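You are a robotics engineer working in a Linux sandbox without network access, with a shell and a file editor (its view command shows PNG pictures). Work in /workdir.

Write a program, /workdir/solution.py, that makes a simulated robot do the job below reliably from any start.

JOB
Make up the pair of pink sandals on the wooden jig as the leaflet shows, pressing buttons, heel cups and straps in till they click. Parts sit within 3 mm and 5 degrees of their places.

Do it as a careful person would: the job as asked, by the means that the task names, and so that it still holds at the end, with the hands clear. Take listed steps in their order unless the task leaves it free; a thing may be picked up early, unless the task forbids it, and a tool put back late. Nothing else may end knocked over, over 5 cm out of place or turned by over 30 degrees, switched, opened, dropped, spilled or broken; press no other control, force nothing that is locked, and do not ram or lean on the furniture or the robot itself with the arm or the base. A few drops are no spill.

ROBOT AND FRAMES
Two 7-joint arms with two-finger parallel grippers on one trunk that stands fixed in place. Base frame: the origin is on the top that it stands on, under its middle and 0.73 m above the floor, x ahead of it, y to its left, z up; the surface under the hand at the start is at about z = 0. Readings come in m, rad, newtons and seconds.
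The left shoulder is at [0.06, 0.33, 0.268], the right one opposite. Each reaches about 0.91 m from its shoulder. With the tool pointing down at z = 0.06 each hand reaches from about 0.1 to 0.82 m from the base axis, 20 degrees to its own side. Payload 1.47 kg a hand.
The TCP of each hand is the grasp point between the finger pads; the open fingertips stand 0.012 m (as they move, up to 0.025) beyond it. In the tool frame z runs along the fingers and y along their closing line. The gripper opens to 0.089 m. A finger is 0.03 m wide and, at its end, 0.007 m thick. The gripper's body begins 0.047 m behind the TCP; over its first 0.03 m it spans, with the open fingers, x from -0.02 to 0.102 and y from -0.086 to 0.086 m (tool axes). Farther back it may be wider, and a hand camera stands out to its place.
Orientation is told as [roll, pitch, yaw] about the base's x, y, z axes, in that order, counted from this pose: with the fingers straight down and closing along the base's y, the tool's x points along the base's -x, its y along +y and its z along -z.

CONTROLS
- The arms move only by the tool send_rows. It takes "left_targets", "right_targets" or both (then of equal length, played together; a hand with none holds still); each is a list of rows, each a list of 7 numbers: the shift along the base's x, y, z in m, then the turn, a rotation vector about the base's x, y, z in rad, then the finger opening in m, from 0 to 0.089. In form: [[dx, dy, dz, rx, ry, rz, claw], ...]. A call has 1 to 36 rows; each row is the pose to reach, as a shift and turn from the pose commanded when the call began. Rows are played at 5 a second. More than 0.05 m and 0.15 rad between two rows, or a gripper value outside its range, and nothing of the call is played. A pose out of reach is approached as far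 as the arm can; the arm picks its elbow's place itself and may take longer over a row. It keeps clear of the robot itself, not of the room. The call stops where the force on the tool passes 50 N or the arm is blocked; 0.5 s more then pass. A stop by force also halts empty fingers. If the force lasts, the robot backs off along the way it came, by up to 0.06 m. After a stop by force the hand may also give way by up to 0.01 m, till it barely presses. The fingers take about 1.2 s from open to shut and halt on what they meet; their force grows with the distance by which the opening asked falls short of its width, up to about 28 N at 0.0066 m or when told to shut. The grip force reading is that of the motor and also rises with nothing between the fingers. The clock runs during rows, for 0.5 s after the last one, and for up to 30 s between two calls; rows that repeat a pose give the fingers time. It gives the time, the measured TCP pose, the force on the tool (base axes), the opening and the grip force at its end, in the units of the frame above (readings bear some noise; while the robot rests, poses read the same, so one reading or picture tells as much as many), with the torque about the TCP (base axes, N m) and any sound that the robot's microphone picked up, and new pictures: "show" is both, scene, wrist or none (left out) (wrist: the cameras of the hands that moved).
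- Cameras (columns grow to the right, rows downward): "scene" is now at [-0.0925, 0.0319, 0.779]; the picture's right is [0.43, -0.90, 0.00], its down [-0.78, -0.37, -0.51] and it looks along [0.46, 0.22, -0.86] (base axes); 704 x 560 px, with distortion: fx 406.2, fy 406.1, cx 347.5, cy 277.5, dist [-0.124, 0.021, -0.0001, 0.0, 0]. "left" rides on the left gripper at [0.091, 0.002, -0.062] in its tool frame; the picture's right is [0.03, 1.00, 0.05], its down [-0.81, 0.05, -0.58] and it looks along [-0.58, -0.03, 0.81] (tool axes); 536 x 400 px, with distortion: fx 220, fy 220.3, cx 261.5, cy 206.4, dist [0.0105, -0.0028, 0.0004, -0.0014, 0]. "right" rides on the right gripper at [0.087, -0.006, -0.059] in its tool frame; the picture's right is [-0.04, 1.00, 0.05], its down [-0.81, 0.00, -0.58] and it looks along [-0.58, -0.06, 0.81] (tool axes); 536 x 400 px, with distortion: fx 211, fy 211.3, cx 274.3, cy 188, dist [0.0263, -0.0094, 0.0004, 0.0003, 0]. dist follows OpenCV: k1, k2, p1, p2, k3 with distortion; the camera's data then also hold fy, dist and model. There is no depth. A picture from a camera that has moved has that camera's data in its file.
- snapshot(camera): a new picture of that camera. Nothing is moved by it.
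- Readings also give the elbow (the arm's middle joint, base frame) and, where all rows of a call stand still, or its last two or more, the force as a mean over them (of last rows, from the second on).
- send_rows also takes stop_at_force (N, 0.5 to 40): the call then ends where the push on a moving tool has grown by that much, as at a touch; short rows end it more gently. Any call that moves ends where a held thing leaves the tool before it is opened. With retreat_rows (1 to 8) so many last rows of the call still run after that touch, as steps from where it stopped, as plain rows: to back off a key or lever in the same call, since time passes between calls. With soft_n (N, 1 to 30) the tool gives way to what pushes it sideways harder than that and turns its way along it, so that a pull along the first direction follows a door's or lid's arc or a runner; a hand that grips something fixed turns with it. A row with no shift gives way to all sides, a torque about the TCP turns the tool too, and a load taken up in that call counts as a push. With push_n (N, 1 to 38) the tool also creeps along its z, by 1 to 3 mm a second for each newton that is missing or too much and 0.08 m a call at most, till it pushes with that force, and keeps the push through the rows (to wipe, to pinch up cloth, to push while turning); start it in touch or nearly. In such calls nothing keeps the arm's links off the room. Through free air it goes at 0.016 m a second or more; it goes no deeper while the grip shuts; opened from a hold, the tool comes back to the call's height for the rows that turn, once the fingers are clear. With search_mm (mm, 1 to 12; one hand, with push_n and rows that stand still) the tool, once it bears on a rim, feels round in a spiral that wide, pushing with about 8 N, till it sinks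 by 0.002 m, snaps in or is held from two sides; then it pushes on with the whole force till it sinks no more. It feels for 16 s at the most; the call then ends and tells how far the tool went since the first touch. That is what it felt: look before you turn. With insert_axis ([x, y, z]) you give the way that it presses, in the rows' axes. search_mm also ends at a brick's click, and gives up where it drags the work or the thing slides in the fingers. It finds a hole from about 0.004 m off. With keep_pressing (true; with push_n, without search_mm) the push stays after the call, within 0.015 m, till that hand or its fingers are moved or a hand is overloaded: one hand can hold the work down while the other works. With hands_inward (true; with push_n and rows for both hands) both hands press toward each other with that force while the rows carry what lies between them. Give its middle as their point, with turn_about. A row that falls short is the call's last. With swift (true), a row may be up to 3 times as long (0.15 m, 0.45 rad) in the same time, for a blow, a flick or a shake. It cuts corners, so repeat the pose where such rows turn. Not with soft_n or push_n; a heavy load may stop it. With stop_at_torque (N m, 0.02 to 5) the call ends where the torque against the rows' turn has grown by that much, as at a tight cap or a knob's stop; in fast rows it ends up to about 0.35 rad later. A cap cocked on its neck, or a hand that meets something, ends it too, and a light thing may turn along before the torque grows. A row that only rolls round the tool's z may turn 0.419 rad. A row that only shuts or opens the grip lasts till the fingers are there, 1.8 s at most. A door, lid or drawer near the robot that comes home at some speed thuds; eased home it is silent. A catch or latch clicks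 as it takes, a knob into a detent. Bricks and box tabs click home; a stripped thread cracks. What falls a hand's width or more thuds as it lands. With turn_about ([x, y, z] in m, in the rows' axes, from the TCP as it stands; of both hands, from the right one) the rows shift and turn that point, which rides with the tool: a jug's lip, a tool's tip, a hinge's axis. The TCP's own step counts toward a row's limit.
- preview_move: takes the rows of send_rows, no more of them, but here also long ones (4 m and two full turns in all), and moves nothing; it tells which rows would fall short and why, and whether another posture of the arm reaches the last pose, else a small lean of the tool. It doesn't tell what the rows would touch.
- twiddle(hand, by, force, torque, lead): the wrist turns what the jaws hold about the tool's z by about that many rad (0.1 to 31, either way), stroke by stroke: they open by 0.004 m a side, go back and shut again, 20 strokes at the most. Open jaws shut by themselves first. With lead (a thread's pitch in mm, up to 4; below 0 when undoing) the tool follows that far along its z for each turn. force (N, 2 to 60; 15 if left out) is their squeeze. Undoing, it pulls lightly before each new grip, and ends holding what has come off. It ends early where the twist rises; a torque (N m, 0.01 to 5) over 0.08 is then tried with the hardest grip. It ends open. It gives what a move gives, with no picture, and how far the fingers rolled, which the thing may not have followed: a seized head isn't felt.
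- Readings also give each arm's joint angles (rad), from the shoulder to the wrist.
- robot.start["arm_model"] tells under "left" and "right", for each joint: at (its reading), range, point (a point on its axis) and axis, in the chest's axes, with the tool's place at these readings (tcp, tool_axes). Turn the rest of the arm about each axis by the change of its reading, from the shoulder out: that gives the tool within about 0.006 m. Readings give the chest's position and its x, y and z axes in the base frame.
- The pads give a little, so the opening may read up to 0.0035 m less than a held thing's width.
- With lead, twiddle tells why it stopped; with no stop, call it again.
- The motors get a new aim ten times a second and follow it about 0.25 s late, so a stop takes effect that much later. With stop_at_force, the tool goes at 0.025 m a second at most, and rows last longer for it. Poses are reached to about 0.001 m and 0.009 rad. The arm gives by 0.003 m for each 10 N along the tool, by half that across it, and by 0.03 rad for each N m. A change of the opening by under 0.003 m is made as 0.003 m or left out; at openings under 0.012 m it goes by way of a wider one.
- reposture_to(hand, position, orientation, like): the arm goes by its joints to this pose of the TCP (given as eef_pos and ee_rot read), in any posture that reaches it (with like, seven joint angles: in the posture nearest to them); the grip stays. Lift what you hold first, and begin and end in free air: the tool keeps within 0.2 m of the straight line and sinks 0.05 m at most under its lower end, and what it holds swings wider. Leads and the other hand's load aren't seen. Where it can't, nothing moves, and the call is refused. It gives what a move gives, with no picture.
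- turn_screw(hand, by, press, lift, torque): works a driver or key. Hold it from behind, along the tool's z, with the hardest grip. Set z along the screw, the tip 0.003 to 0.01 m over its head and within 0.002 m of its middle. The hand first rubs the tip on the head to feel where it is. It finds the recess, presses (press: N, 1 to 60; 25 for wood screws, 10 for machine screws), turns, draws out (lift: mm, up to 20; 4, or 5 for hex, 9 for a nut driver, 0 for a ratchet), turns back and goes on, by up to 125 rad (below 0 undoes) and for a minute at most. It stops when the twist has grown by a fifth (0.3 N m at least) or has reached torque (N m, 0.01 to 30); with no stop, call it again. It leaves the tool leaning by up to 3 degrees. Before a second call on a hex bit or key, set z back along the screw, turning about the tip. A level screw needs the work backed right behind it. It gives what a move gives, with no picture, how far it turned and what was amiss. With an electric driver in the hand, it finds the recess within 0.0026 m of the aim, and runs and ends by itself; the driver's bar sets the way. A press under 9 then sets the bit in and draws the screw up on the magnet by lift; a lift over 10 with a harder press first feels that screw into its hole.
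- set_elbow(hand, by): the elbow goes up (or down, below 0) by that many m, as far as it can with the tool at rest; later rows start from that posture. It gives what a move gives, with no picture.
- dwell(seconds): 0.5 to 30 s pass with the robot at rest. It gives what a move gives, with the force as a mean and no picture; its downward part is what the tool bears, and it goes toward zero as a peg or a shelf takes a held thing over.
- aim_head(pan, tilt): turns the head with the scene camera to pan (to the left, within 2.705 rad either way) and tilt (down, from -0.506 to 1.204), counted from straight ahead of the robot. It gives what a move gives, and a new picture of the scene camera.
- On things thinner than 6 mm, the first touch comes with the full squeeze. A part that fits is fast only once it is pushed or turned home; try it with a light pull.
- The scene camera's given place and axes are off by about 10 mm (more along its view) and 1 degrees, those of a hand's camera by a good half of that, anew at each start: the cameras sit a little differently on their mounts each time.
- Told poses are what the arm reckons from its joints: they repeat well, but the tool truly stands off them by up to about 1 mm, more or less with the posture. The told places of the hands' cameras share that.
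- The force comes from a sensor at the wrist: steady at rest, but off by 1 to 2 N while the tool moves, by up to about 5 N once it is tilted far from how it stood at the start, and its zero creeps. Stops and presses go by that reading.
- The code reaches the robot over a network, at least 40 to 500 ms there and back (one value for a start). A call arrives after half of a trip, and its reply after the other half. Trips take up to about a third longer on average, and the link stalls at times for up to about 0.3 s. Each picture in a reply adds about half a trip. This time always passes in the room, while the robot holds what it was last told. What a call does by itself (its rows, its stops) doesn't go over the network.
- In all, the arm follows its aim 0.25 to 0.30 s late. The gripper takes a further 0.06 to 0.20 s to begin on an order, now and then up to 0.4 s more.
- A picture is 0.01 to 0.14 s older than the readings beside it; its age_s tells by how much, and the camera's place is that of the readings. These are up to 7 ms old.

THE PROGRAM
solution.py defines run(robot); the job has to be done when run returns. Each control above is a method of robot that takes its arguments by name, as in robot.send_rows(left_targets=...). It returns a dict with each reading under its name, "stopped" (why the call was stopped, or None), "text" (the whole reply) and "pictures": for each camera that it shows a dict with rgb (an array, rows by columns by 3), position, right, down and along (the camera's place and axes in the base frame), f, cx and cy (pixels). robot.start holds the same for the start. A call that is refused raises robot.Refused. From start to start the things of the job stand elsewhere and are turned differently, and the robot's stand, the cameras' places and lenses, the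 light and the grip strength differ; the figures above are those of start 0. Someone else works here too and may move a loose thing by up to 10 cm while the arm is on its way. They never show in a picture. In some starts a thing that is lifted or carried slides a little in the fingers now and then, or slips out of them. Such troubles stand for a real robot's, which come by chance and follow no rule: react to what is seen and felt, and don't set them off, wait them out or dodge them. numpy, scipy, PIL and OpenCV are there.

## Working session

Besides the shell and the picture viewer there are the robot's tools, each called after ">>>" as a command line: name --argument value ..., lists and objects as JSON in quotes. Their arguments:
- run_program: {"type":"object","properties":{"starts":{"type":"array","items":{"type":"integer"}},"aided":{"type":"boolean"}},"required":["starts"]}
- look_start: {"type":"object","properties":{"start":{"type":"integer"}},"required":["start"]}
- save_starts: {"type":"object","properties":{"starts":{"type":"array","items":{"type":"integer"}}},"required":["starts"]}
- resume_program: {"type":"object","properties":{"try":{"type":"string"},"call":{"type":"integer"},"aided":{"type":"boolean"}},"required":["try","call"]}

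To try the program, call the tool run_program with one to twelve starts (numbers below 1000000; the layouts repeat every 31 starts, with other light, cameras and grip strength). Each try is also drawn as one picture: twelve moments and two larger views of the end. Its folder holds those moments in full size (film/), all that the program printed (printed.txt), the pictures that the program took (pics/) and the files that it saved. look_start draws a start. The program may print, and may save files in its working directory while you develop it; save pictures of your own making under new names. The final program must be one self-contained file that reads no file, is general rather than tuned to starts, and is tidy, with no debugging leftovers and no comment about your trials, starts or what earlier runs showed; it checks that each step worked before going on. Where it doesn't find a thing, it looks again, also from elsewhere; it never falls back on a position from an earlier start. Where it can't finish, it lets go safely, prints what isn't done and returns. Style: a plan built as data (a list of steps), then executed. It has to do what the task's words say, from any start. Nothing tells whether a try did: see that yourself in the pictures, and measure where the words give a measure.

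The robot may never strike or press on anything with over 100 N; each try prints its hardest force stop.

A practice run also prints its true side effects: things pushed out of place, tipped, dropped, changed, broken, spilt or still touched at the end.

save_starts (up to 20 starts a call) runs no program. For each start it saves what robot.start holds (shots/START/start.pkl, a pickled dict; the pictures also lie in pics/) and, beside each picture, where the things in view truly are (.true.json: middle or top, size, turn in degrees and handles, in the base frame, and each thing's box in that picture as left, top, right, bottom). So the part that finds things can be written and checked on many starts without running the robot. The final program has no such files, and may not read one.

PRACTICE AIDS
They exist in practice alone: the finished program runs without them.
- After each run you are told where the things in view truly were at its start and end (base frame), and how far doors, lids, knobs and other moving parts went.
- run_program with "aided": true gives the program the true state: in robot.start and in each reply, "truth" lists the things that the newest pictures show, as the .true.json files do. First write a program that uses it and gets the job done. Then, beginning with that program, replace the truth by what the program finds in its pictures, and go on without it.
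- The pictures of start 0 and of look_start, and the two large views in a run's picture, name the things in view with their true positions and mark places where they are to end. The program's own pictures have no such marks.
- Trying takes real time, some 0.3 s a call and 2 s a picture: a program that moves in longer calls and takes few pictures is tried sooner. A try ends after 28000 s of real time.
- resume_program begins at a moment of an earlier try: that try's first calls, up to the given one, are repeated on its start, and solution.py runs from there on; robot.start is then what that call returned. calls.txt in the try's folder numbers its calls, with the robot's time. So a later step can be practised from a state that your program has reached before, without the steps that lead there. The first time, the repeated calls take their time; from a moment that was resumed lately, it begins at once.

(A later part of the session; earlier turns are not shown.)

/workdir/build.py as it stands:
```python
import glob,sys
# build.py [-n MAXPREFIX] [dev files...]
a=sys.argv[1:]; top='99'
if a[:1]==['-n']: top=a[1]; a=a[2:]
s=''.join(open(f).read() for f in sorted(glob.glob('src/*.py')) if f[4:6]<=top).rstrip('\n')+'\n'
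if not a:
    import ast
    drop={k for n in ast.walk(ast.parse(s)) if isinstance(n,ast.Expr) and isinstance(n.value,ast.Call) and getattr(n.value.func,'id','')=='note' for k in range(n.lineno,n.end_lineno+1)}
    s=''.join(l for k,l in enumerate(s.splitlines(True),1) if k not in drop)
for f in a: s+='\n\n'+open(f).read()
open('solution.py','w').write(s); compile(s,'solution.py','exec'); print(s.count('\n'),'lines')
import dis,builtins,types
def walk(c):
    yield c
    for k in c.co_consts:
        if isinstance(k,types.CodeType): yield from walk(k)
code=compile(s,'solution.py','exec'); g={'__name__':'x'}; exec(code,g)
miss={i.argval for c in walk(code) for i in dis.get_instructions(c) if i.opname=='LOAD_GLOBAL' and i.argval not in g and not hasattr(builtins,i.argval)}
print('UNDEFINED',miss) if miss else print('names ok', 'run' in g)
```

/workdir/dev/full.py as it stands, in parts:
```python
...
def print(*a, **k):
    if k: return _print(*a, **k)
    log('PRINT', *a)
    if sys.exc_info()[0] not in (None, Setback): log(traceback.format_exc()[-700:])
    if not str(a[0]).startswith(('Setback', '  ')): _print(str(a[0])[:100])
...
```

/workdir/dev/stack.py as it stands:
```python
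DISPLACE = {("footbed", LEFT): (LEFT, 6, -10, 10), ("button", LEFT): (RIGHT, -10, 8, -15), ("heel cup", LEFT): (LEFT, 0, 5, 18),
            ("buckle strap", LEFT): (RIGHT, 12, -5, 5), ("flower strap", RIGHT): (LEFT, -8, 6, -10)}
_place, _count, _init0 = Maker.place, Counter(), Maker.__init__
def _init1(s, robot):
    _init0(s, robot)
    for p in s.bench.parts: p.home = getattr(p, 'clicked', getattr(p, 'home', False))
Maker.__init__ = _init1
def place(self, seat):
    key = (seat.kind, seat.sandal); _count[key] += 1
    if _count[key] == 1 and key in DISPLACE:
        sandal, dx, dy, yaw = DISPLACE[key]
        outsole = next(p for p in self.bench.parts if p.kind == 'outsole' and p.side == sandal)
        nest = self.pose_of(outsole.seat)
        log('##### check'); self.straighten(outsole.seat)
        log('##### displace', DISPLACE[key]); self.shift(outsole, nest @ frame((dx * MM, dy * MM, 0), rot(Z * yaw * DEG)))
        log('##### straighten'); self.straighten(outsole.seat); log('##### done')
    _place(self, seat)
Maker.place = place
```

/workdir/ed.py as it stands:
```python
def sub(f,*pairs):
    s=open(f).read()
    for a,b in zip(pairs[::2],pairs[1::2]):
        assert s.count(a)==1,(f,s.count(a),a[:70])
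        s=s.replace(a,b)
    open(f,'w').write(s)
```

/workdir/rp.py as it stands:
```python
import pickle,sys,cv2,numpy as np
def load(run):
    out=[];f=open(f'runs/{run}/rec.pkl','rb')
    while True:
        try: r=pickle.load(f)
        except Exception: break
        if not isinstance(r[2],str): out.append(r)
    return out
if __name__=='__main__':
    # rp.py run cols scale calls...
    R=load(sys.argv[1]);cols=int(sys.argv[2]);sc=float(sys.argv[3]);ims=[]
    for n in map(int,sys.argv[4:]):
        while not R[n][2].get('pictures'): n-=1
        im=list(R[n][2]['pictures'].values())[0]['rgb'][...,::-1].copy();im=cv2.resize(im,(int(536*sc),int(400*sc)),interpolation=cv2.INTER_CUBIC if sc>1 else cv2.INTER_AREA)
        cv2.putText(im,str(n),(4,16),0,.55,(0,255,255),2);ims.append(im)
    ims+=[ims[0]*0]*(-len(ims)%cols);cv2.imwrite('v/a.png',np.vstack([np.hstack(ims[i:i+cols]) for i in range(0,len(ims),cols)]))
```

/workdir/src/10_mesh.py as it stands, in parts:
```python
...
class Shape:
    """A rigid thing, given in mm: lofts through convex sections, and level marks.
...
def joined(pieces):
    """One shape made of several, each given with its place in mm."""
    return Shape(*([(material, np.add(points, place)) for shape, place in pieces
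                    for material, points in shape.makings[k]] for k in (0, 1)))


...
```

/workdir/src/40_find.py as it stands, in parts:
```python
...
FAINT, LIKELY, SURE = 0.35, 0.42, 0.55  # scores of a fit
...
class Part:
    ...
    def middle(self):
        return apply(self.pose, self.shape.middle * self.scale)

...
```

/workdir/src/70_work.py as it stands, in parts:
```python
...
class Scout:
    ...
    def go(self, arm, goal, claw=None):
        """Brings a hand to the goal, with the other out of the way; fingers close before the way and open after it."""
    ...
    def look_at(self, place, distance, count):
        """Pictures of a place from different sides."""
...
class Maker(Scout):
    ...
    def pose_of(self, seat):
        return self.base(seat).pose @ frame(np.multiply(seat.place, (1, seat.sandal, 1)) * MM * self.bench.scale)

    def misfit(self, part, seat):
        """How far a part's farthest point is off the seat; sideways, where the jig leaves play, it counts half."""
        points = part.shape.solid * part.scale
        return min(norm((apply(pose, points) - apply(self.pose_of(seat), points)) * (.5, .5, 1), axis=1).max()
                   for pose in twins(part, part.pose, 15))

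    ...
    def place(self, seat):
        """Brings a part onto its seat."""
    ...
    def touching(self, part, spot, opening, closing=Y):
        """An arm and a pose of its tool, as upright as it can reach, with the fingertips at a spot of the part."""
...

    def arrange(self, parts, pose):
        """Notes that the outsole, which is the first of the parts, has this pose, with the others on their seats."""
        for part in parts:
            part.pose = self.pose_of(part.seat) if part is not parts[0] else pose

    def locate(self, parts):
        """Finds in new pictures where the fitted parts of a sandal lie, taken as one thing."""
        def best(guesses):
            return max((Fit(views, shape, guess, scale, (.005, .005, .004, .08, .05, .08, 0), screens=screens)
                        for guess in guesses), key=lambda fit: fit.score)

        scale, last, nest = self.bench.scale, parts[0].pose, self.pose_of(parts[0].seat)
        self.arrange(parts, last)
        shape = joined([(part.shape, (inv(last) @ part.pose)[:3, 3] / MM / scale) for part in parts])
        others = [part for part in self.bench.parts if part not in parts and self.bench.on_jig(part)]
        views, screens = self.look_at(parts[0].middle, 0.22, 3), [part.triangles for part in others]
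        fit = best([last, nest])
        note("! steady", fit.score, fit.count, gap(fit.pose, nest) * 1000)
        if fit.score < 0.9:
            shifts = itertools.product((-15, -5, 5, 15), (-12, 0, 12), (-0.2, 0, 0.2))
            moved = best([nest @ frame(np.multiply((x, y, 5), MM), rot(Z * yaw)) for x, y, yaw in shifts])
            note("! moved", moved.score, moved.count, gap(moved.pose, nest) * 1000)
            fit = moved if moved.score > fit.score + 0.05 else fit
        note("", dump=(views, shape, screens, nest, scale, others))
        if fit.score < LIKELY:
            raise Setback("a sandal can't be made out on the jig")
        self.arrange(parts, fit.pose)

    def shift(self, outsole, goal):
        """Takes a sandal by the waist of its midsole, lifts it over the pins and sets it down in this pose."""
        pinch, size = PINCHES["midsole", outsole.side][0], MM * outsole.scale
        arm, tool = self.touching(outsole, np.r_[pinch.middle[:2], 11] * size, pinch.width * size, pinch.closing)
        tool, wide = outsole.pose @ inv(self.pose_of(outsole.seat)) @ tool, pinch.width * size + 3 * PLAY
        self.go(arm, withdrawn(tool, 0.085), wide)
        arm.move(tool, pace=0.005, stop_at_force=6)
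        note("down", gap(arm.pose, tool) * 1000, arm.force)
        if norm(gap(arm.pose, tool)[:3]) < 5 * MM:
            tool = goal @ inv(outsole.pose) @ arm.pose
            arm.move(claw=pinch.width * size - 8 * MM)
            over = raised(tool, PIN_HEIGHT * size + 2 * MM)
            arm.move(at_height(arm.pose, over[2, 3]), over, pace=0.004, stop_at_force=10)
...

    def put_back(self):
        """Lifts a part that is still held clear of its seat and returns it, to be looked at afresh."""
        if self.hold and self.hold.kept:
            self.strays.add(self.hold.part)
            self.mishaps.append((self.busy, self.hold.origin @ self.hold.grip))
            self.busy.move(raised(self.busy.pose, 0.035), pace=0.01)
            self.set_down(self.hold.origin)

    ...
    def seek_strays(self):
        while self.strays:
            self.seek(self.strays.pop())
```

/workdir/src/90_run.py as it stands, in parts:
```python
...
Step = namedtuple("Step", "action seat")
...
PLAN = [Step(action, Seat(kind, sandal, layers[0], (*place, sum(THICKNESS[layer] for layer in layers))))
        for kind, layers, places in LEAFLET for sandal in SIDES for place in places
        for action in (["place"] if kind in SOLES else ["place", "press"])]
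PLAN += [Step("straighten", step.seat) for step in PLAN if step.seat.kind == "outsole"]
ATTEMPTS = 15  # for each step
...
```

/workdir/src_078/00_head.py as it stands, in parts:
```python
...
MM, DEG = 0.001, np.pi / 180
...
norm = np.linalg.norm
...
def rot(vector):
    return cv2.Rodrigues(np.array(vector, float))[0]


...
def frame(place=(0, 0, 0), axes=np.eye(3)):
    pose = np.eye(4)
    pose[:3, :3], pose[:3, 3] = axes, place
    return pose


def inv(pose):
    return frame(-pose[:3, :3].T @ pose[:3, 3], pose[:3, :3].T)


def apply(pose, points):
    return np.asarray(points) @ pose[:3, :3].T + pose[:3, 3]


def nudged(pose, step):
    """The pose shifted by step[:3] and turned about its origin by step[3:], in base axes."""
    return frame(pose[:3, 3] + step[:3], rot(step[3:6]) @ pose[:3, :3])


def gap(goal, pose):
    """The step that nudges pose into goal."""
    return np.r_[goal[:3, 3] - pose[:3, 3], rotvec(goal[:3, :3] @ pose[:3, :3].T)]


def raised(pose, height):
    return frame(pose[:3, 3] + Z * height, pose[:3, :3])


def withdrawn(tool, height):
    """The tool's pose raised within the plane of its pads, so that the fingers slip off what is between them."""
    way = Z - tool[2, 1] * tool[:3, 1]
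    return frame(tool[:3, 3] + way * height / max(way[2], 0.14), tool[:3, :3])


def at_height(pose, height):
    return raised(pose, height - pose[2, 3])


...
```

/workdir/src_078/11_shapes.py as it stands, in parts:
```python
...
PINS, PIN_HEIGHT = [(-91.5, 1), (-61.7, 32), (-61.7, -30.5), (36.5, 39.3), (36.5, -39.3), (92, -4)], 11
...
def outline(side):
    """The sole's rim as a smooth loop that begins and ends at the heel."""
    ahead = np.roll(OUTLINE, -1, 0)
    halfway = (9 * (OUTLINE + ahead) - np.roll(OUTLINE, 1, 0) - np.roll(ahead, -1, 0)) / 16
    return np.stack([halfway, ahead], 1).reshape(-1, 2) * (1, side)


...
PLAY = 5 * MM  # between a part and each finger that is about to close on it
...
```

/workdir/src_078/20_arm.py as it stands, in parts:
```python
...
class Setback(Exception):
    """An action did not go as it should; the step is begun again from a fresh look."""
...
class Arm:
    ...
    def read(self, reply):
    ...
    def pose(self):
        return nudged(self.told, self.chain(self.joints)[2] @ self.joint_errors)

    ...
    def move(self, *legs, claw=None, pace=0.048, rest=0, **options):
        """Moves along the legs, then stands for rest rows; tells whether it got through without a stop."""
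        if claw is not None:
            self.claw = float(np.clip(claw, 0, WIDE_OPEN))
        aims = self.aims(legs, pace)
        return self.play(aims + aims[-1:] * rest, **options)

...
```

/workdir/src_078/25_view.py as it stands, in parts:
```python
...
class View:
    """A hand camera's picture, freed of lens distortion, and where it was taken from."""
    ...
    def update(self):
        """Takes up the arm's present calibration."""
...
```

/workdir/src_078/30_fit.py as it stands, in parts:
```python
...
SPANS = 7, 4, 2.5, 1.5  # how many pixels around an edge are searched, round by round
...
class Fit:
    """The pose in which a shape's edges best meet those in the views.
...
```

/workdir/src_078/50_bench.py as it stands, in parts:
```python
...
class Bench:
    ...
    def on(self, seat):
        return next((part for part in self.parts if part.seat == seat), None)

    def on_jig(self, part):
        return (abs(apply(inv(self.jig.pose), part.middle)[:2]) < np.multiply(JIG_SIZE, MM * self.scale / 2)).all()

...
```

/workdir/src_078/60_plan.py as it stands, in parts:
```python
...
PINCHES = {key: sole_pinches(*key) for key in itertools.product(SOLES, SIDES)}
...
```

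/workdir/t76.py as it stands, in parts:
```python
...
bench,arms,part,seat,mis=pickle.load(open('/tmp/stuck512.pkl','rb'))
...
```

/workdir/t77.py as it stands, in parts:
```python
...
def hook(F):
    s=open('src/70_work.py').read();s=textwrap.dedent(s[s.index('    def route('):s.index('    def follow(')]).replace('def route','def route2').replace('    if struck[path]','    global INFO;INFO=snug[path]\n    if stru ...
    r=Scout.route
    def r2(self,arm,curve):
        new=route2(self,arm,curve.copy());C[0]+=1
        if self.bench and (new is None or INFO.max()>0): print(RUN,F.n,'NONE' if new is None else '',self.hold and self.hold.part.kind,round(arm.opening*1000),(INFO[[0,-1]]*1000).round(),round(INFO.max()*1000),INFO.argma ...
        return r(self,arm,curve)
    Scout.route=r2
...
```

```bash
cd /workdir && grep -E '#####|steady|moved|located|=====|PRINT|over |  >' runs/081_start223/log.txt | cut -c1-190 | head -90; ls runs/081_start223
```

```text
[233 t0] ===== place the footbed of the left sandal
[233 t0] ##### check
[245 t307] ! steady 0.671 957 [ 0.13  0.23  1.03 -1.14 -1.71  1.21]
[245 t307] ! moved 0.672 964 [ 0.11  0.24  1.04 -0.78 -2.01  1.32]
[245 t307] ! located 1.209 vs truth [0.04 0.72 0.36] 0
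[245 t307] ##### displace (1, 6, -10, 10)
[251 t321]   > stopped in row 7 (left hand): the force on the tool changed by as much as was asked; the commanded pose now lies on the row's line, as far along as the tool got
[251 t321] over 54.9 [  -3.62   12.25    1.11    8.89    4.59 -121.32] [-0.5  1.6  0.2]
[252 t322]   > stopped in row 3 (left hand): the force on the tool changed by as much as was asked; the commanded pose now lies on the row's line, as far along as the tool got
[254 t325] ##### straighten
[266 t335] ! steady 0.57 1039 [ 0.3  -0.7   0.82  4.39 -1.26 12.31]
[266 t335] ! moved 0.57 1037 [ 0.31 -0.71  0.83  3.91 -1.3  12.57]
[266 t335] ! located 1.193 vs truth [-0.78 -0.31  0.15] 0
[266 t335] ##### done
[289 t361]   > stopped in row 4 (left hand): the force on the tool changed by as much as was asked; the commanded pose now lies on the row's line, as far along as the tool got
[297 t369]   > stopped in row 10 (left hand): the force on the tool changed by as much as was asked; the commanded pose now lies on the row's line, as far along as the tool got
[299 t370]   > stopped in row 2 (left hand): the force on the tool changed by as much as was asked; the commanded pose now lies on the row's line, as far along as the tool got
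[304 t374] ===== place the footbed of the right sandal
[327 t403]   > stopped in row 10 (left hand): the force on the tool changed by as much as was asked; the commanded pose now lies on the row's line, as far along as the tool got
[329 t405]   > stopped in row 2 (left hand): the force on the tool changed by as much as was asked; the commanded pose now lies on the row's line, as far along as the tool got
[334 t409] ===== place the button of the left sandal
[334 t409] ##### check
[346 t418] ! steady 0.779 960 [ 0.59  0.61  1.55 -7.17 -2.24 -6.75]
[346 t418] ! moved 0.781 961 [ 0.59  0.62  1.56 -7.08 -2.28 -6.69]
[346 t418] ! located 1.94 vs truth [-0.34  1.04  0.88] 0
[346 t418] ##### displace (-1, -10, 8, -15)
[352 t432]   > stopped in row 7 (left hand): the force on the tool changed by as much as was asked; the commanded pose now lies on the row's line, as far along as the tool got
[352 t432] over 54.9 [  7.23 -13.23   0.5  -12.76  -3.32 203.02] [-0.8 -0.1  0.3]
[353 t434]   > stopped in row 3 (left hand): the force on the tool changed by as much as was asked; the commanded pose now lies on the row's line, as far along as the tool got
[355 t437] ##### straighten
[368 t453] ! steady 0.742 1000 [ -1.49   0.14   1.69   1.5   -1.49 -13.07]
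[368 t453] ! moved 0.742 1001 [ -1.5    0.13   1.7    1.47  -1.38 -13.04]
[368 t453] ! located 2.038 vs truth [-0.4   0.4   1.02] 0
[368 t453] ##### done
[395 t485] ===== press the button of the left sandal
[401 t492]   > heard: snap
[402 t493] ===== place the button of the left sandal
[420 t518]   > stopped in row 7 (left hand): the force on the tool changed by as much as was asked; the commanded pose now lies on the row's line, as far along as the tool got
[448 t546] ===== press the button of the left sandal
[457 t555]   > heard: snap
[458 t556] ===== place the button of the right sandal
[478 t590]   > stopped in row 7 (right hand): the force on the tool changed by as much as was asked; the commanded pose now lies on the row's line, as far along as the tool got
[506 t622]   > stopped in row 4 (left hand): the force on the tool changed by as much as was asked; the commanded pose now lies on the row's line, as far along as the tool got
[515 t630] ===== press the button of the right sandal
[522 t637]   > heard: snap
[523 t638] ===== place the button of the right sandal
[541 t662]   > stopped in row 6 (left hand): the force on the tool changed by as much as was asked; the commanded pose now lies on the row's line, as far along as the tool got
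[568 t692]   > stopped in row 4 (left hand): the force on the tool changed by as much as was asked; the commanded pose now lies on the row's line, as far along as the tool got
[572 t696] ===== press the button of the right sandal
[578 t702]   > heard: snap
[579 t704] ===== place the heel cup of the left sandal
[579 t704] ##### check
[591 t714] ! steady 0.738 930 [-0.11 -0.4   1.4   3.75  2.41 11.16]
[591 t714] ! moved 0.742 942 [-0.09 -0.44  1.4   2.42  1.78 10.8 ]
[591 t714] ! located 1.821 vs truth [-0.12  0.    0.74] 0
[591 t714] ##### displace (1, 0, 5, 18)
[597 t728] over 54.9 [ 0.2   0.1  -0.49 -0.76  5.13 -0.81] [-0.4  0.4 -1.2]
[598 t729]   > stopped in row 4 (left hand): the force on the tool changed by as much as was asked; the commanded pose now lies on the row's line, as far along as the tool got
[600 t733] ##### straighten
[612 t742] ! steady 0.195 941 [-0.46 -1.84  1.17  5.35 79.16 25.57]
[612 t742] ! moved 0.662 920 [  1.48   4.57  11.53 183.06  69.46 306.66]
[612 t742] ! located 22.799 vs truth [0.15 0.04 1.51] 12
[618 t757]   > stopped in row 1 (left hand): the force on the tool changed by as much as was asked; the commanded pose now lies on the row's line, as far along as the tool got
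[618 t757] over 54.9 [  4.12  -8.01   0.18 182.73  70.62 306.49] [-0.4  0.1 -0.9]
[619 t758]   > stopped in row 3 (left hand): the force on the tool changed by as much as was asked; the commanded pose now lies on the row's line, as far along as the tool got
[635 t781] ! steady 0.211 987 [ -0.23   1.13  -0.27  -5.78 -13.47  11.86]
[635 t781] ! moved 0.248 959 [  5.75   1.32   8.91   8.69 -51.89 268.17]
[635 t781] PRINT Setback: a sandal can't be made out on the jig
[647 t792] ! steady 0.21 979 [ -0.21   1.15   0.35 -15.91 -19.04  15.14]
[647 t792] ! moved 0.263 983 [  5.67   2.13   9.1   50.19 -52.72 262.06]
[647 t792] PRINT Setback: a sandal can't be made out on the jig
[647 t792] ===== place the heel cup of the left sandal
[670 t818]   > stopped in row 3 (left hand): the force on the tool changed by as much as was asked; the commanded pose now lies on the row's line, as far along as the tool got
[677 t824]   > stopped in row 3 (left hand): the force on the tool changed by as much as was asked; the commanded pose now lies on the row's line, as far along as the tool got
[684 t830]   > stopped in row 3 (left hand): the force on the tool changed by as much as was asked; the commanded pose now lies on the row's line, as far along as the tool got
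[691 t836]   > stopped in row 3 (left hand): the force on the tool changed by as much as was asked; the commanded pose now lies on the row's line, as far along as the tool got
[698 t842]   > stopped in row 3 (left hand): the force on the tool changed by as much as was asked; the commanded pose now lies on the row's line, as far along as the tool got
[705 t848]   > stopped in row 4 (left hand): the force on the tool changed by as much as was asked; the commanded pose now lies on the row's line, as far along as the tool got
[712 t855]   > stopped in row 4 (left hand): the force on the tool changed by as much as was asked; the commanded pose now lies on the row's line, as far along as the tool got
[712 t855] PRINT Setback: the heel cup didn't go onto its seat
[718 t862]   > stopped in row 7 (left hand): the force on the tool changed by as much as was asked; the commanded pose now lies on the row's line, as far along as the tool got
[746 t888] ! steady 0.163 947 [  1.24  -0.55  -2.29 -24.59 -42.75  13.43]
[746 t888] ! moved 0.267 930 [ 11.86  -1.63   6.94  97.79   0.16 278.03]
[746 t888] PRINT Setback: a sandal can't be made out on the jig
[746 t888] ===== place the heel cup of the left sandal
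[769 t917]   > stopped in row 3 (left hand): the force on the tool changed by as much as was asked; the commanded pose now lies on the row's line, as far along as the tool got
[776 t923]   > stopped in row 3 (left hand): the force on the tool changed by as much as was asked; the commanded pose now lies on the row's line, as far along as the tool got
[783 t929]   > stopped in row 3 (left hand): the force on the tool changed by as much as was asked; the commanded pose now lies on the row's line, as far along as the tool got
[790 t936]   > stopped in row 4 (left hand): the force on the tool changed by as much as was asked; the commanded pose now lies on the row's line, as far along as the tool got
[797 t942]   > stopped in row 3 (left hand): the force on the tool changed by as much as was asked; the commanded pose now lies on the row's line, as far along as the tool got
calls.txt
dump1065.pkl
dump1300.pkl
dump1400.pkl
dump1495.pkl
dump1529.pkl
dump1615.pkl
dump1750.pkl
dump1839.pkl
dump1929.pkl
dump245.pkl
dump266.pkl
dump346.pkl
dump368.pkl
dump591.pkl
dump612.pkl
dump635.pkl
dump647.pkl
dump746.pkl
dump845.pkl
dump966.pkl
film
film.png
log.txt
pics
printed.txt
rec.pkl
solution.py
```

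```bash
cd /workdir && cat c.py; python c.py 081_start223 left 249 250 251 252 616 617 618 619 620; sed -n 1,60p src/11_shapes.py; python rp.py 081_start223 3 1 604 608 612 627 631 635
```

```text
import sys, rp, numpy as np
np.set_printoptions(suppress=True,precision=3,linewidth=200)
R=rp.load(sys.argv[1]); h=sys.argv[2]
for n in map(int,sys.argv[3:]):
    name,kw,r=R[n]
    print(n,name,{k:(np.array(v)[-1],len(v)) if 'targets' in k else v for k,v in kw.items()})
    if 't' in r: print('  ',r['t'],r[h+'_eef_pos'],r[h+'_ee_rot'],r[h+'_joint angles'],r[h+'_ft_force'],r['stopped'])
    else: print('  ',r['text'][:300])
249 snapshot {'camera': 'right'}
   taken
250 preview_move {'right_targets': (array([ 0.044, -0.573,  0.24 ,  0.132,  0.558, -1.476,  0.033]), 15)}
   every row is in reach
251 send_rows {'right_targets': (array([ 0.044, -0.573,  0.24 ,  0.132,  0.558, -1.476,  0.033]), 16)}
   599.0 [0.3163, 0.5842, 0.3199] [-0.003, 0.005, 1.661] [-0.208, -0.457, -0.463, 2.164, -0.194, 1.395, -2.073] [-0.4, 0.4, 0.1] None
252 preview_move {'left_targets': (array([ 0.061, -0.382, -0.235,  0.005, -0.001, -1.161,  0.008]), 11)}
   every row is in reach
616 snapshot {'camera': 'left'}
   taken
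617 send_rows {'left_targets': (array([0.   , 0.   , 0.   , 0.   , 0.   , 0.   , 0.055]), 1)}
   999.0 [0.5051, 0.5659, 0.0991] [0.0, 0.272, 3.061] [-0.693, 0.187, 0.176, 2.299, 0.279, 0.449, -0.843] [-0.4, -0.2, 0.1] None
618 preview_move {'left_targets': (array([ 0.001,  0.   , -0.06 , -0.001,  0.007, -0.001,  0.055]), 2)}
   every row is in reach
619 send_rows {'left_targets': (array([ 0.001,  0.   , -0.04 , -0.001,  0.007, -0.001,  0.055]), 4)}
   1000.5 [0.5061, 0.5662, 0.059] [0.003, 0.265, 3.061] [-0.733, 0.293, 0.223, 2.3, 0.262, 0.351, -0.843] [-0.2, -0.3, 0.3] None
620 send_rows {'left_targets': (array([-0.   , -0.   , -0.02 ,  0.001,  0.   , -0.   ,  0.055]), 5), 'stop_at_force': 6}
   1002.1 [0.5059, 0.5664, 0.0387] [0.003, 0.264, 3.063] [-0.733, 0.347, 0.225, 2.3, 0.267, 0.298, -0.857] [-0.1, 0.0, 0.4] None
# The kit at scale 1, in mm, for the left sandal: x runs from the heel to the toe, y to the outer side.
OUTLINE = np.array([
    (-87.3, 1.0), (-85.2, 11.5), (-79.4, 20.4), (-70.5, 26.4), (-60, 27.9), (-45, 28.4), (-30, 29.3),
    (-15, 29.8), (-2, 31.1), (12, 33.5), (28, 35.2), (43, 34.8), (57.1, 30.8), (70.3, 23.2), (80.4, 13.6),
    (85.8, 4.6), (87.7, -4), (85.7, -12.9), (79.3, -21.4), (68.2, -29), (55.1, -33.6), (41, -35.3),
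    (27, -33.9), (12, -30.1), (0.1, -26), (-9, -23.5), (-17, -23), (-30, -24.3), (-45, -25.8), (-60, -26.3),
    (-70.6, -25.1), (-79.7, -18.8), (-85.3, -9.7)])
THICKNESS = {"jig": 14.0, "rack": 12.6, "outsole": 8.3, "midsole": 12.8, "footbed": 8.8}
DOWELS, DOWEL_TOP = [(-58.1, 0.7), (18.3, 0.7)], 36.4
JIG_SIZE, RACK_SIZE, SANDAL_OFFSET = (210.3, 236.2), (71.6, 266.5), 59.95
LEAFLET_SIZE = 147, 415, 269  # how far it leans back, its width and its height
PINS, PIN_HEIGHT = [(-91.5, 1), (-61.7, 32), (-61.7, -30.5), (36.5, 39.3), (36.5, -39.3), (92, -4)], 11
TAB_DEPTH, CUP_RADIUS, CUP_TAB = 7.6, 20.85, 17.85
STRAPS = {"buckle strap": dict(at=(-6.8, 3.25), span=20.87, rise=35.9, top=44.5),
          "flower strap": dict(at=(42.15, -0.2), span=28.68, rise=23.6, top=33.6)}
SOLES = ("outsole", "midsole", "footbed")
UPPERS = ("heel cup", "buckle strap", "flower strap")
LEFT, RIGHT = SIDES = 1, -1


def outline(side):
    """The sole's rim as a smooth loop that begins and ends at the heel."""
    ahead = np.roll(OUTLINE, -1, 0)
    halfway = (9 * (OUTLINE + ahead) - np.roll(OUTLINE, 1, 0) - np.roll(ahead, -1, 0)) / 16
    return np.stack([halfway, ahead], 1).reshape(-1, 2) * (1, side)


def sole_shape(kind, side):
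    rim, top = outline(side), THICKNESS[kind]
    body = [[(*a, 0), (*a, top), (*b, top), (*b, 0)] for a, b in zip(rim[:len(OUTLINE)], rim[::-1])]
    if kind == "outsole":
        profile = (top, 3.05), (DOWEL_TOP - 2.5, 3.05), (DOWEL_TOP, 2)
        dowels = [("dowel", [circle(x, y * side, z, radius, 10) for z, radius in profile]) for x, y in DOWELS]
        return Shape([("black", body)] + dowels)
    holes = [circle(x, y * side, top, 3.35) for x, y in DOWELS]
    if kind == "footbed":
        x, y = DOWELS[0]
        holes.append(oblong(x - CUP_RADIUS, y * side, top, 3.8, 10.8))
        for sign in (1, -1):
            holes.append(oblong(x + CUP_TAB, y * side + sign * CUP_RADIUS, top, 10.8, 3.8))
            holes += [oblong(strap["at"][0], strap["at"][1] * side + sign * strap["span"], top, 14.8, 3.8)
                      for strap in STRAPS.values()]
    return Shape([("cork" if kind == "midsole" else "cream", body)], [("hole", hole) for hole in holes])


def jig_shape():
    top = THICKNESS["jig"]
    lines = [("line", [(x, y + side * SANDAL_OFFSET, top) for x, y in outline(side)[::-side]]) for side in SIDES]
    pins = [("unseen", [circle(x, (y + SANDAL_OFFSET) * side, z, 3, 6) for z in (top, top + PIN_HEIGHT)])
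            for x, y in PINS for side in SIDES]
    return Shape([("wood", [oblong(-0.3, 0, z, *JIG_SIZE) for z in (0, top)])] + pins, lines)


def tab(x, y, length, width):
    taper = (2.6, 2) if length > width else (2, 2.6)
    return "pink", [oblong(x, y, 0, length, width), oblong(x, y, -4.6, length, width),
                    oblong(x, y, -TAB_DEPTH, length - taper[0], width - taper[1])]


def strap_shape(kind):
```

View /workdir/v/a.png

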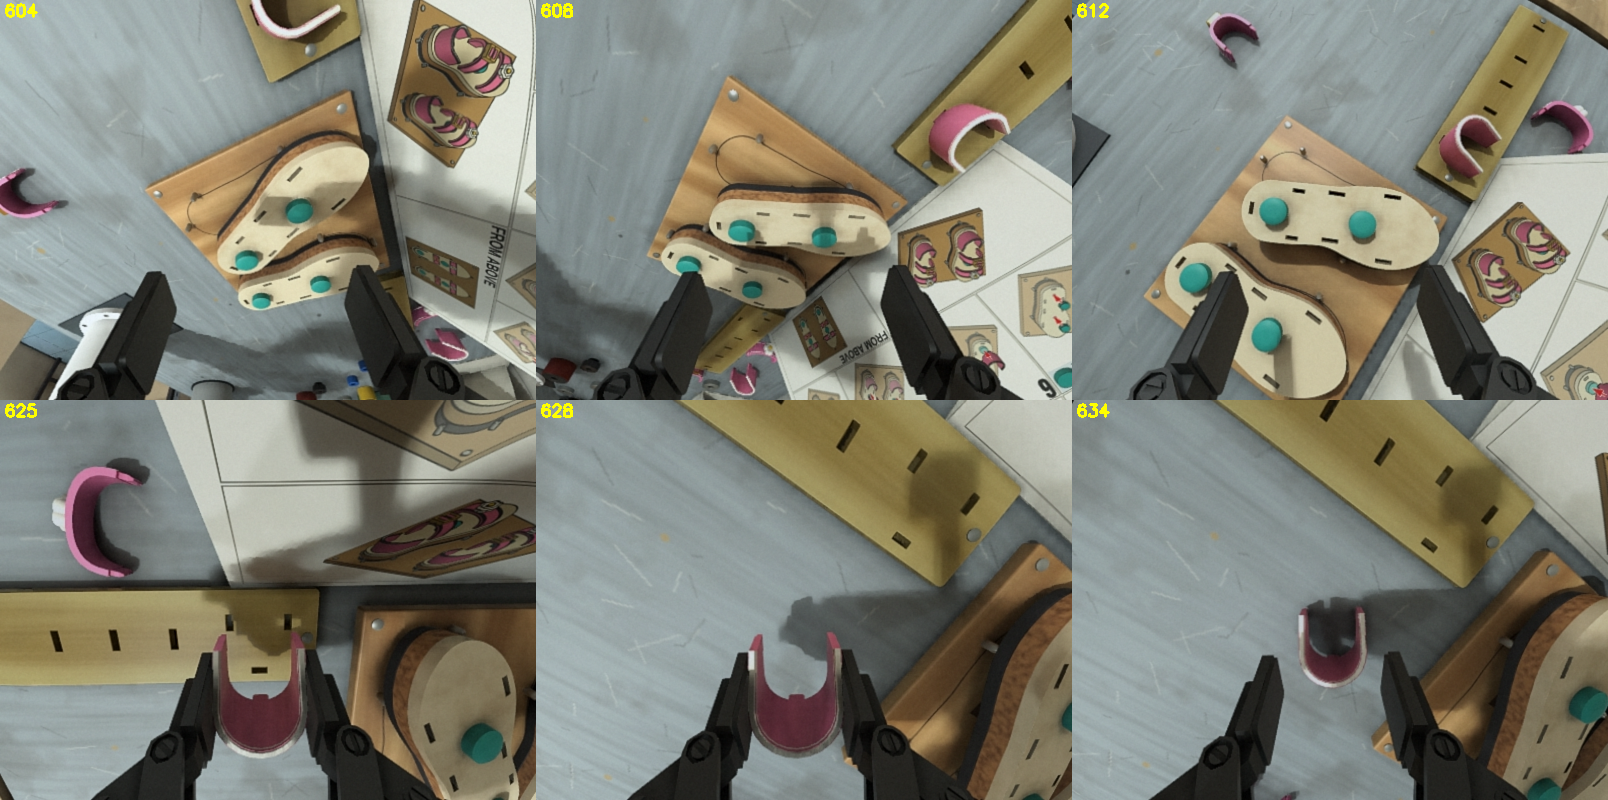

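```bash
cd /workdir && python c.py 081_start223 left 16 17 18 19 383 384 385 386 387 | cut -c1-230; python rp.py 081_start223 3 1 371 375 379 394 398 402
```

```text
16 send_rows {'left_targets': (array([ 0.   ,  0.   , -0.085, -0.001,  0.   , -0.002,  0.07 ]), 17), 'stop_at_force': 6}
   316.8 [0.3924, 0.447, 0.0448] [0.002, -0.002, -0.054] [-0.747, -0.007, 0.408, 2.676, 0.002, 0.469, 2.749] [-0.3, 0.2, 0.3] None
17 send_rows {'left_targets': (array([0.   , 0.   , 0.   , 0.   , 0.   , 0.   , 0.047]), 1)}
   318.6 [0.3922, 0.4467, 0.0447] [0.002, -0.002, -0.054] [-0.747, -0.007, 0.408, 2.676, 0.003, 0.471, 2.747] [-0.2, 0.4, 0.6] None
18 send_rows {'left_targets': (array([ 0.005, -0.014,  0.013,  0.   , -0.   ,  0.171,  0.047]), 8), 'stop_at_force': 10}
   320.6 [0.3931, 0.4446, 0.0589] [0.011, 0.002, -0.002] [-0.735, -0.056, 0.414, 2.67, 0.023, 0.522, 2.796] [-0.5, 1.6, 0.2] stopped in row 7 (left hand): the force on the tool changed by as much as was asked; the commanded pose n
19 send_rows {'left_targets': (array([ 0.004, -0.012, -0.014, -0.009, -0.005,  0.123,  0.047]), 10), 'stop_at_force': 7}
   322.0 [0.3931, 0.4445, 0.0587] [0.01, 0.0, 0.014] [-0.735, -0.056, 0.414, 2.67, 0.023, 0.52, 2.813] [-0.8, 2.0, -0.2] stopped in row 3 (left hand): the force on the tool changed by as much as was asked; the commanded pose now l
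383 send_rows {'left_targets': (array([-0.004,  0.016, -0.085,  0.   , -0.001,  0.001,  0.07 ]), 18), 'stop_at_force': 6}
   752.7 [0.3962, 0.4377, 0.0573] [0.188, 0.052, 0.26] [-0.236, -0.007, 0.0, 2.609, -0.325, 0.621, -2.85] [-0.2, 0.5, 0.2] None
384 send_rows {'left_targets': (array([0.   , 0.   , 0.   , 0.   , 0.   , 0.   , 0.047]), 1)}
   754.7 [0.3964, 0.4376, 0.0575] [0.188, 0.051, 0.26] [-0.236, -0.009, 0.0, 2.609, -0.325, 0.621, -2.85] [-0.4, 0.3, 0.5] None
385 send_rows {'left_targets': (array([-0.004,  0.008,  0.   , -0.183, -0.067, -0.308,  0.047]), 4), 'stop_at_force': 10}
   757.3 [0.3957, 0.4377, 0.0576] [0.187, 0.054, 0.26] [1.314, -0.244, -1.574, 2.58, -0.672, 0.737, -2.597] [-0.4, 0.1, -0.9] stopped in row 1 (left hand): the force on the tool changed by as much as was asked; the commanded pose 
386 send_rows {'left_targets': (array([-0.005,  0.008, -0.014, -0.182, -0.07 , -0.307,  0.047]), 9), 'stop_at_force': 7}
   758.5 [0.3961, 0.4386, 0.0575] [0.162, 0.051, 0.232] [1.288, -0.269, -1.566, 2.585, -0.684, 0.728, -2.628] [-0.4, 0.3, -1.1] stopped in row 3 (left hand): the force on the tool changed by as much as was asked; the commanded pos
387 send_rows {'left_targets': (array([0.  , 0.  , 0.  , 0.  , 0.  , 0.  , 0.07]), 1)}
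   759.7 [0.3963, 0.4384, 0.0575] [0.164, 0.051, 0.232] [1.29, -0.267, -1.567, 2.585, -0.684, 0.728, -2.628] [-0.3, 0.6, 0.1] None
```

View /workdir/v/a.png

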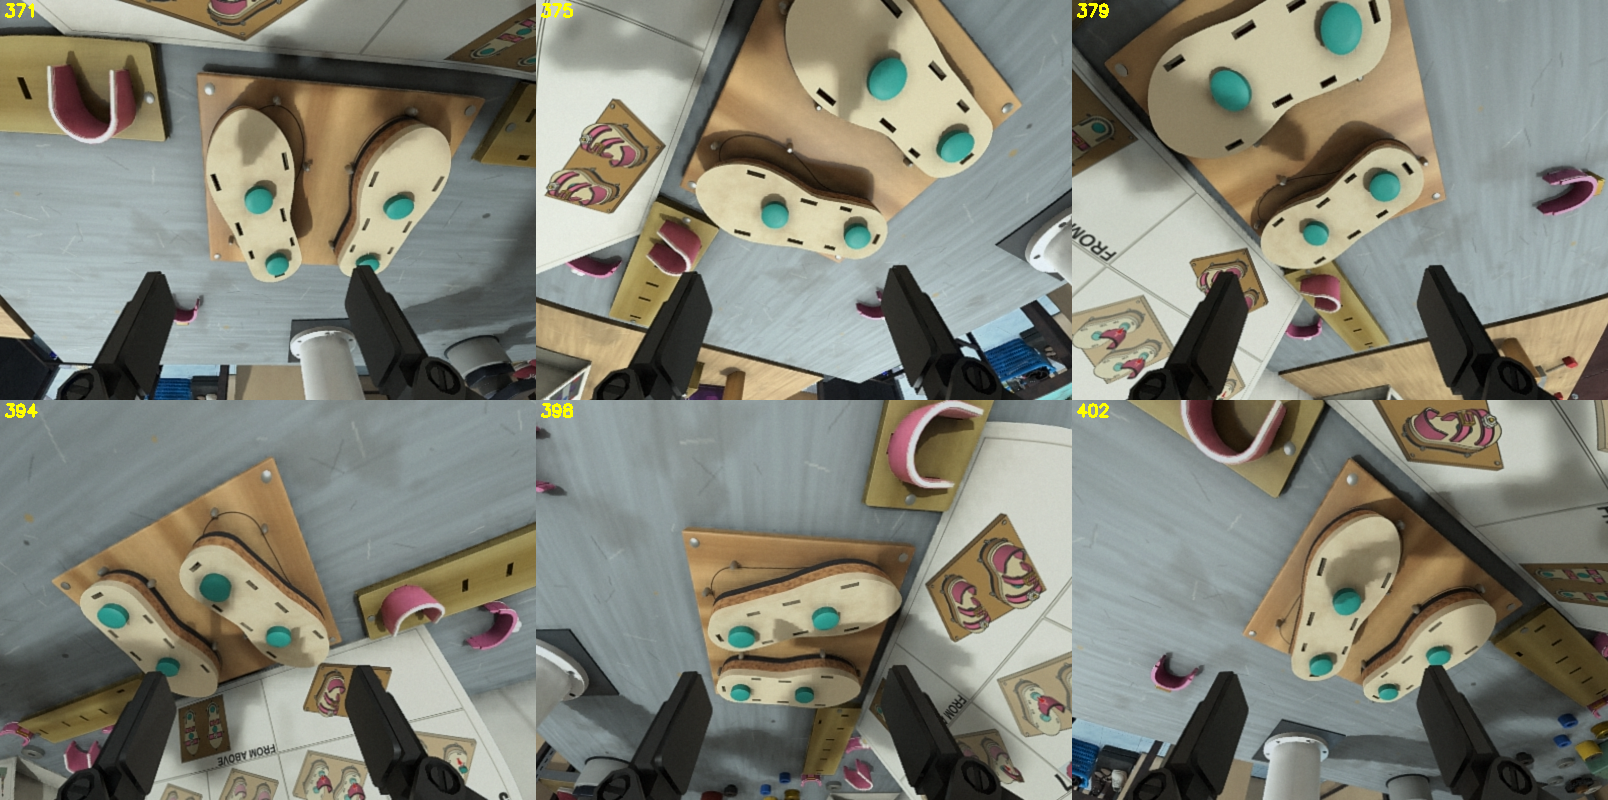

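```bash
cd /workdir && export OMP_NUM_THREADS=1 && cat > t90.py <<'E'
import pickle,glob,time,sys
exec(''.join(open(f).read() for f in sorted(glob.glob('src/*.py'))))
from scipy.optimize import linprog
np.set_printoptions(suppress=True,precision=2,linewidth=200)
note=lambda *a,**k:None
def load(f):
    vs,mk,screens,nest,scale,others,truth=pickle.load(open(f,'rb'))
    V=[]
    for d in vs:
        v=View.__new__(View);v.__dict__.update(d);V.append(v)
    return V,Shape(*mk),screens,nest,scale,others,truth
def perched(side,x,y,yaw):
    flat=frame((x,y,0),rot(Z*yaw))
    rim=outline(side)
    pins=apply(inv(flat),np.c_[np.multiply(PINS,(1,side)),np.zeros(6)])[:,:2]
    under=[p for p in pins if cv2.pointPolygonTest(rim.astype('f4'),tuple(p),True)>-2]
    P=np.vstack([rim]+under);h=np.r_[np.zeros(len(rim)),np.full(len(under),PIN_HEIGHT)]
    a,b,c=linprog((0,0,1),-np.c_[P,np.ones(len(P))],-h,bounds=((-.3,.3),(-.3,.3),(0,20))).x
    return frame(np.multiply((x,y,c),MM),rot(Z*yaw)@rot((b,-a,0)))
if __name__=='__main__':
  for n in (612,635,746,966,1495):
    V,shape,screens,nest,scale,others,truth=load(f'runs/081_start223/dump{n}.pkl')
    k=[k for k in truth if 'left black' in k['name']]
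    print(n,k and (apply(inv(nest),k[0]['centre'])*1000,k[0]['tilt']))
    G=list(itertools.product((-14,0,14),(-14,0,14),np.arange(-3,4)*.18))
    for name,spans,mk in (('flat',SPANS,lambda x,y,w:frame(np.multiply((x,y,9),MM),rot(Z*w))),('flatwide',(14,10)+SPANS,lambda x,y,w:frame(np.multiply((x,y,9),MM),rot(Z*w))),('perch',SPANS,lambda x,y,w:perched(1,x,y,w))):
        t=time.time();F=[Fit(V,shape,nest@mk(*g),scale,(.007,.007,.004,.1,.05,.08,0),spans,screens) for g in G]
        F.sort(key=lambda f:-f.score)
        print('  ',name,round(time.time()-t),np.array([f.score for f in F[:8]]),gap(inv(nest)@F[0].pose,np.eye(4))*1000)
E
python t90.py
```

```text
612 (array([ 3.09,  1.85, 27.84]), 12)
   flat 8 [0.67 0.67 0.22 0.21 0.2  0.19 0.19 0.18] [  0.92   4.87  11.52 181.02  89.1  306.63]
   flatwide 11 [0.68 0.68 0.68 0.67 0.67 0.67 0.67 0.67] [  0.91   4.87  11.52 181.02  89.33 306.78]
   perch 7 [0.66 0.34 0.29 0.19 0.19 0.19 0.19 0.19] [  0.92   4.84  11.52 180.85  89.42 307.77]
635 (array([ 4.18,  0.96, 27.84]), 11)
   flat 6 [0.78 0.4  0.25 0.24 0.21 0.21 0.2  0.2 ] [  1.58   4.16  11.4  165.2   88.72 284.68]
   flatwide 10 [0.78 0.78 0.78 0.78 0.78 0.58 0.48 0.27] [  1.57   4.16  11.4  165.1   88.74 284.68]
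   perch 7 [0.78 0.78 0.34 0.21 0.2  0.2  0.2  0.2 ] [  1.57   4.17  11.4  165.68  89.2  284.44]
746 (array([12.93, -6.21, 26.83]), 10)
   flat 7 [0.26 0.26 0.25 0.22 0.22 0.21 0.18 0.17] [ 11.72  -1.91  10.05  23.52  30.54 264.51]
   flatwide 8 [0.73 0.73 0.73 0.73 0.73 0.73 0.73 0.73] [ 11.35  -3.76   9.18 152.08  70.8  360.7 ]
   perch 6 [0.73 0.47 0.26 0.24 0.21 0.21 0.2  0.2 ] [ 11.36  -3.76   9.19 152.16  70.53 360.85]
966 (array([ 15.51, -11.99,  25.83]), 10)
   flat 5 [0.65 0.59 0.21 0.19 0.18 0.17 0.17 0.16] [ 12.93  -9.47   8.3  155.08  62.55 483.05]
   flatwide 7 [0.65 0.65 0.65 0.65 0.65 0.65 0.24 0.21] [ 12.92  -9.47   8.31 155.6   62.51 482.86]
   perch 5 [0.65 0.28 0.26 0.24 0.23 0.22 0.18 0.17] [ 12.93  -9.49   8.3  155.51  62.85 483.68]
1495 (array([ 18.89, -15.67,  24.83]), 4)
   flat 5 [0.79 0.29 0.18 0.18 0.18 0.18 0.17 0.17] [ 19.46 -14.71   7.89  -5.98 -74.62 545.64]
   flatwide 7 [0.79 0.79 0.79 0.78 0.71 0.63 0.3  0.21] [ 19.47 -14.69   7.9   -5.82 -74.38 545.36]
   perch 5 [0.79 0.23 0.21 0.21 0.21 0.2  0.19 0.18] [ 19.44 -14.7    7.89  -5.44 -74.04 545.42]
```

```bash
cd /workdir && grep -n -A12 'def fingertip' src/11_shapes.py | head -40; grep -n 'SURE,\|^SURE\|FAINT.*=\|PLAY.*=' src/*.py | head; python - <<'E'
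from ed import sub
s=open('src/70_work.py').read()
a=s.index('    def arrange(self'); b=s.index('    def put_back(self')
new='''    def arrange(self, parts, pose):
        """Notes that the outsole, which is the first of the parts, has this pose, with the others on their seats."""
        for part in parts:
            part.pose = pose if part is parts[0] else self.pose_of(part.seat)

    def locate(self, parts):
        """Finds in new pictures where the fitted parts of a sandal lie, taken as one thing."""
        def best(guesses, spans):
            return max((Fit(views, shape, guess, scale, (.007, .007, .004, .1, .05, .08, 0), spans, screens)
                        for guess in guesses), key=lambda fit: fit.score)

        scale, last, nest = self.bench.scale, parts[0].pose, self.pose_of(parts[0].seat)
        self.arrange(parts, last)
        shape = joined([(part.shape, (inv(last) @ part.pose)[:3, 3] / MM / scale) for part in parts])
        screens = [part.triangles for part in self.bench.parts if part not in parts and self.bench.on_jig(part)]
        views = self.look_at(parts[0].middle, 0.22, 3)
        fit = best([last, nest], SPANS)
        note("! steady", fit.score, fit.count, gap(fit.pose, nest) * 1000)
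        note("", dump=(views, shape, screens, nest, scale, []))
        if fit.score < SURE:
            shifts = itertools.product((-14, 0, 14), (-14, 0, 14), np.arange(-30, 31, 10) * DEG)
            moved = best([nest @ frame(np.multiply((x, y, 9), MM), rot(Z * yaw)) for x, y, yaw in shifts],
                         (14, 10, *SPANS))
            note("! moved", moved.score, moved.count, gap(moved.pose, nest) * 1000)
            fit = moved if moved.score > fit.score + 0.1 else fit
        if fit.score < LIKELY:
            raise Setback("a sandal can't be made out on the jig")
        self.arrange(parts, fit.pose)

    def shift(self, parts, goal):
        """Takes a sandal by its waist, lifts it over the pins and sets it down in this pose."""
        outsole, size = parts[0], MM * self.bench.scale
        pinch = PINCHES["outsole", outsole.side][0]
        top = max(apply(inv(outsole.pose), part.skin)[:, 2].max() for part in parts)
        spot, width = np.r_[np.multiply(pinch.middle[:2], size), max(top - 0.062, 3 * MM)], pinch.width * size
        arm, tool = self.touching(outsole, spot, width, pinch.closing)
        tool = outsole.pose @ inv(self.pose_of(outsole.seat)) @ tool
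        self.go(arm, withdrawn(tool, 0.085), width + 3 * PLAY)
        arm.move(tool, pace=0.005, stop_at_force=6)
        note("down", gap(arm.pose, tool) * 1000, arm.force)
        if norm(gap(arm.pose, tool)[:3]) < 8 * MM:
            tool = goal @ inv(outsole.pose) @ arm.pose
            over = raised(tool, (PIN_HEIGHT + 9) * size)
            arm.move(claw=width - 8 * MM)
            for _ in range(3):
                if arm.move(at_height(arm.pose, over[2, 3]), over, pace=0.004, stop_at_force=10):
                    break
            note("over", arm.opening * 1000, gap(arm.pose, over) * 1000, arm.force)
            arm.move(at_height(arm.pose, tool[2, 3]), pace=0.002, stop_at_force=7)
            note("set", gap(arm.pose, tool) * 1000, arm.force)
            arm.move(claw=width + 3 * PLAY)
        arm.move(withdrawn(arm.pose, 0.085), pace=0.012)

    def straighten(self, seat):
        """Checks that the seat's sandal still lies between the jig's pins, and sets it back there if it doesn't."""
        parts = [part for step in PLAN if step.action == "place" and step.seat.sandal == seat.sandal
                 and (part := self.bench.on(step.seat))]
        if len(parts) < 2:
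            return
        outsole, nest = parts[0], self.pose_of(parts[0].seat)
        for _ in range(3):
            self.locate(parts)
            note("! located", self.misfit(outsole, outsole.seat) * 1000, part=outsole, pose=outsole.pose)
            if self.misfit(outsole, outsole.seat) < 5 * MM:
                self.arrange(parts, nudged(outsole.pose, gap(nest, outsole.pose) * (0, 0, 1, 1, 1, 0)))
                return
            self.strays |= {part for part in self.bench.parts if not part.seat and self.bench.on_jig(part)}
            self.shift(parts, nest)
            self.arrange(parts, nest)
            self.seek_strays()
        raise Setback("a sandal doesn't stay between the pins")

    def inspect(self, seat):
        """Makes sure that a finished sandal is in its place."""
        self.straighten(seat)
        self.bench.on(seat).home = True

'''
open('src/70_work.py','w').write(s[:a]+new+s[b:])
sub('src/90_run.py','Step("straighten"','Step("inspect"')
E
```

```text
105:def fingertip(opening):
106-    """How far beyond the TCP the fingers end: they swing forward on their links as they close."""
107-    return np.sqrt(0.055 ** 2 - (opening / 2 - 0.009) ** 2) - 0.030
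108-
109-
110-def hand_shape(opening):
111-    """What the gripper hides from its own camera, in the tool's frame."""
112-    tip, inner = fingertip(opening) / MM, opening / MM / 2
113-    lofts = [("unseen", [oblong(0, 0, -44, 44, 70), oblong(0, 0, -70, 70, 100), oblong(0, 0, -130, 80, 110)])]
114-    for sign in (1, -1):
115-        profile = (tip + 1.5, 0, 8), (tip - 18, 0, 10), (tip - 30, 0, 17), (tip - 52, 0, 35), (tip - 68, -20, 35)
116-        finger = [oblong(0, sign * (inner + (a + b) / 2), z, 33, b - a + 1) for z, a, b in profile]
117-        lofts.append(("unseen", finger + [oblong(0, sign * 35, -95, 33, 60)]))
src/11_shapes.py:102:PLAY = 5 * MM  # between a part and each finger that is about to close on it
src/40_find.py:3:FAINT, LIKELY, SURE = 0.35, 0.42, 0.55  # scores of a fit
src/40_find.py:126:        racks += sorted((fit for fit in fits if fit.score > FAINT), key=lambda fit: fit.score)[-1:]
```

```bash
cd /workdir && python - <<'E'
from ed import sub
sub('dev/stack.py',"self.shift(outsole, nest","self.shift([outsole] + [p for p in self.bench.parts if p.seat and p.seat.sandal == sandal], nest")
sub('dev/stack.py',"Maker.place = place","Maker.place = place\nATTEMPTS = 3")
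E
python build.py dev/rec.py dev/full.py dev/state.py dev/stack.py
```

```text
2269 lines
names ok True
```

>>> resume_program --try "070_start223" --call 233 --aided true

```text
start 223: the program ran to its end; ended at 1616 s after 1081 calls; force stops 0; side effects: none; picture: runs/082_start223/film.png
truly, at the start (base frame, m): left black outsole middle [0.363, 0.556, 0.016], turned 14.0 degrees; left cork midsole middle [0.337, 0.671, 0.004], turned 3.0 degrees; left cream footbed middle [0.4, 0.761, 0.002], turned -11.0 degrees; right black outsole middle [0.323, 0.217, 0.016], turned 3.0 degrees; right cork midsole middle [0.303, 0.074, 0.004], turned -15.0 degrees; right cream footbed middle [0.232, -0.038, 0.002], turned 12.0 degrees; teal cushion button middle [0.203, 0.429, 0.003], turned -137.0 degrees; teal cushion button middle [0.161, 0.365, 0.003], turned 85.0 degrees; pink heel cup middle [0.506, 0.565, 0.023], turned -6.0 degrees; pink buckle strap middle [0.197, 0.571, 0.007], turned 74.0 degrees; pink flower strap middle [0.601, 0.655, 0.008], turned -111.0 degrees; teal cushion button middle [0.182, 0.233, 0.003], turned 69.0 degrees; teal cushion button middle [0.254, 0.469, 0.003], turned 56.0 degrees; pink heel cup middle [0.539, -0.025, 0.019], turned 147.0 degrees; pink buckle strap middle [0.434, -0.068, 0.007], turned -2.0 degrees; pink flower strap middle [0.532, 0.091, 0.008], turned -97.0 degrees
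truly, at the end (base frame, m): left black outsole middle [0.414, 0.442, 0.03], turned -6.0 degrees; left cork midsole middle [0.415, 0.442, 0.027], turned -5.0 degrees; left cream footbed middle [0.415, 0.442, 0.038], turned -5.0 degrees; right black outsole middle [0.403, 0.323, 0.03], turned -6.0 degrees; right cork midsole middle [0.403, 0.323, 0.027], turned -6.0 degrees; right cream footbed middle [0.402, 0.322, 0.038], turned -6.0 degrees; teal cushion button middle [0.432, 0.44, 0.048], turned -154.0 degrees; teal cushion button middle [0.42, 0.32, 0.048], turned 12.0 degrees; pink heel cup middle [0.357, 0.448, 0.056], turned -6.0 degrees; pink buckle strap middle [0.408, 0.445, 0.062], turned -5.0 degrees; pink flower strap middle [0.457, 0.437, 0.056], turned -6.0 degrees; teal cushion button middle [0.344, 0.328, 0.048], turned -22.0 degrees; teal cushion button middle [0.356, 0.448, 0.048], turned 50.0 degrees; pink heel cup middle [0.344, 0.328, 0.056], turned -6.0 degrees; pink buckle strap middle [0.395, 0.32, 0.062], turned -6.0 degrees; pink flower strap middle [0.444, 0.318, 0.056], turned -6.0 degrees
Both sandals are made up.
```

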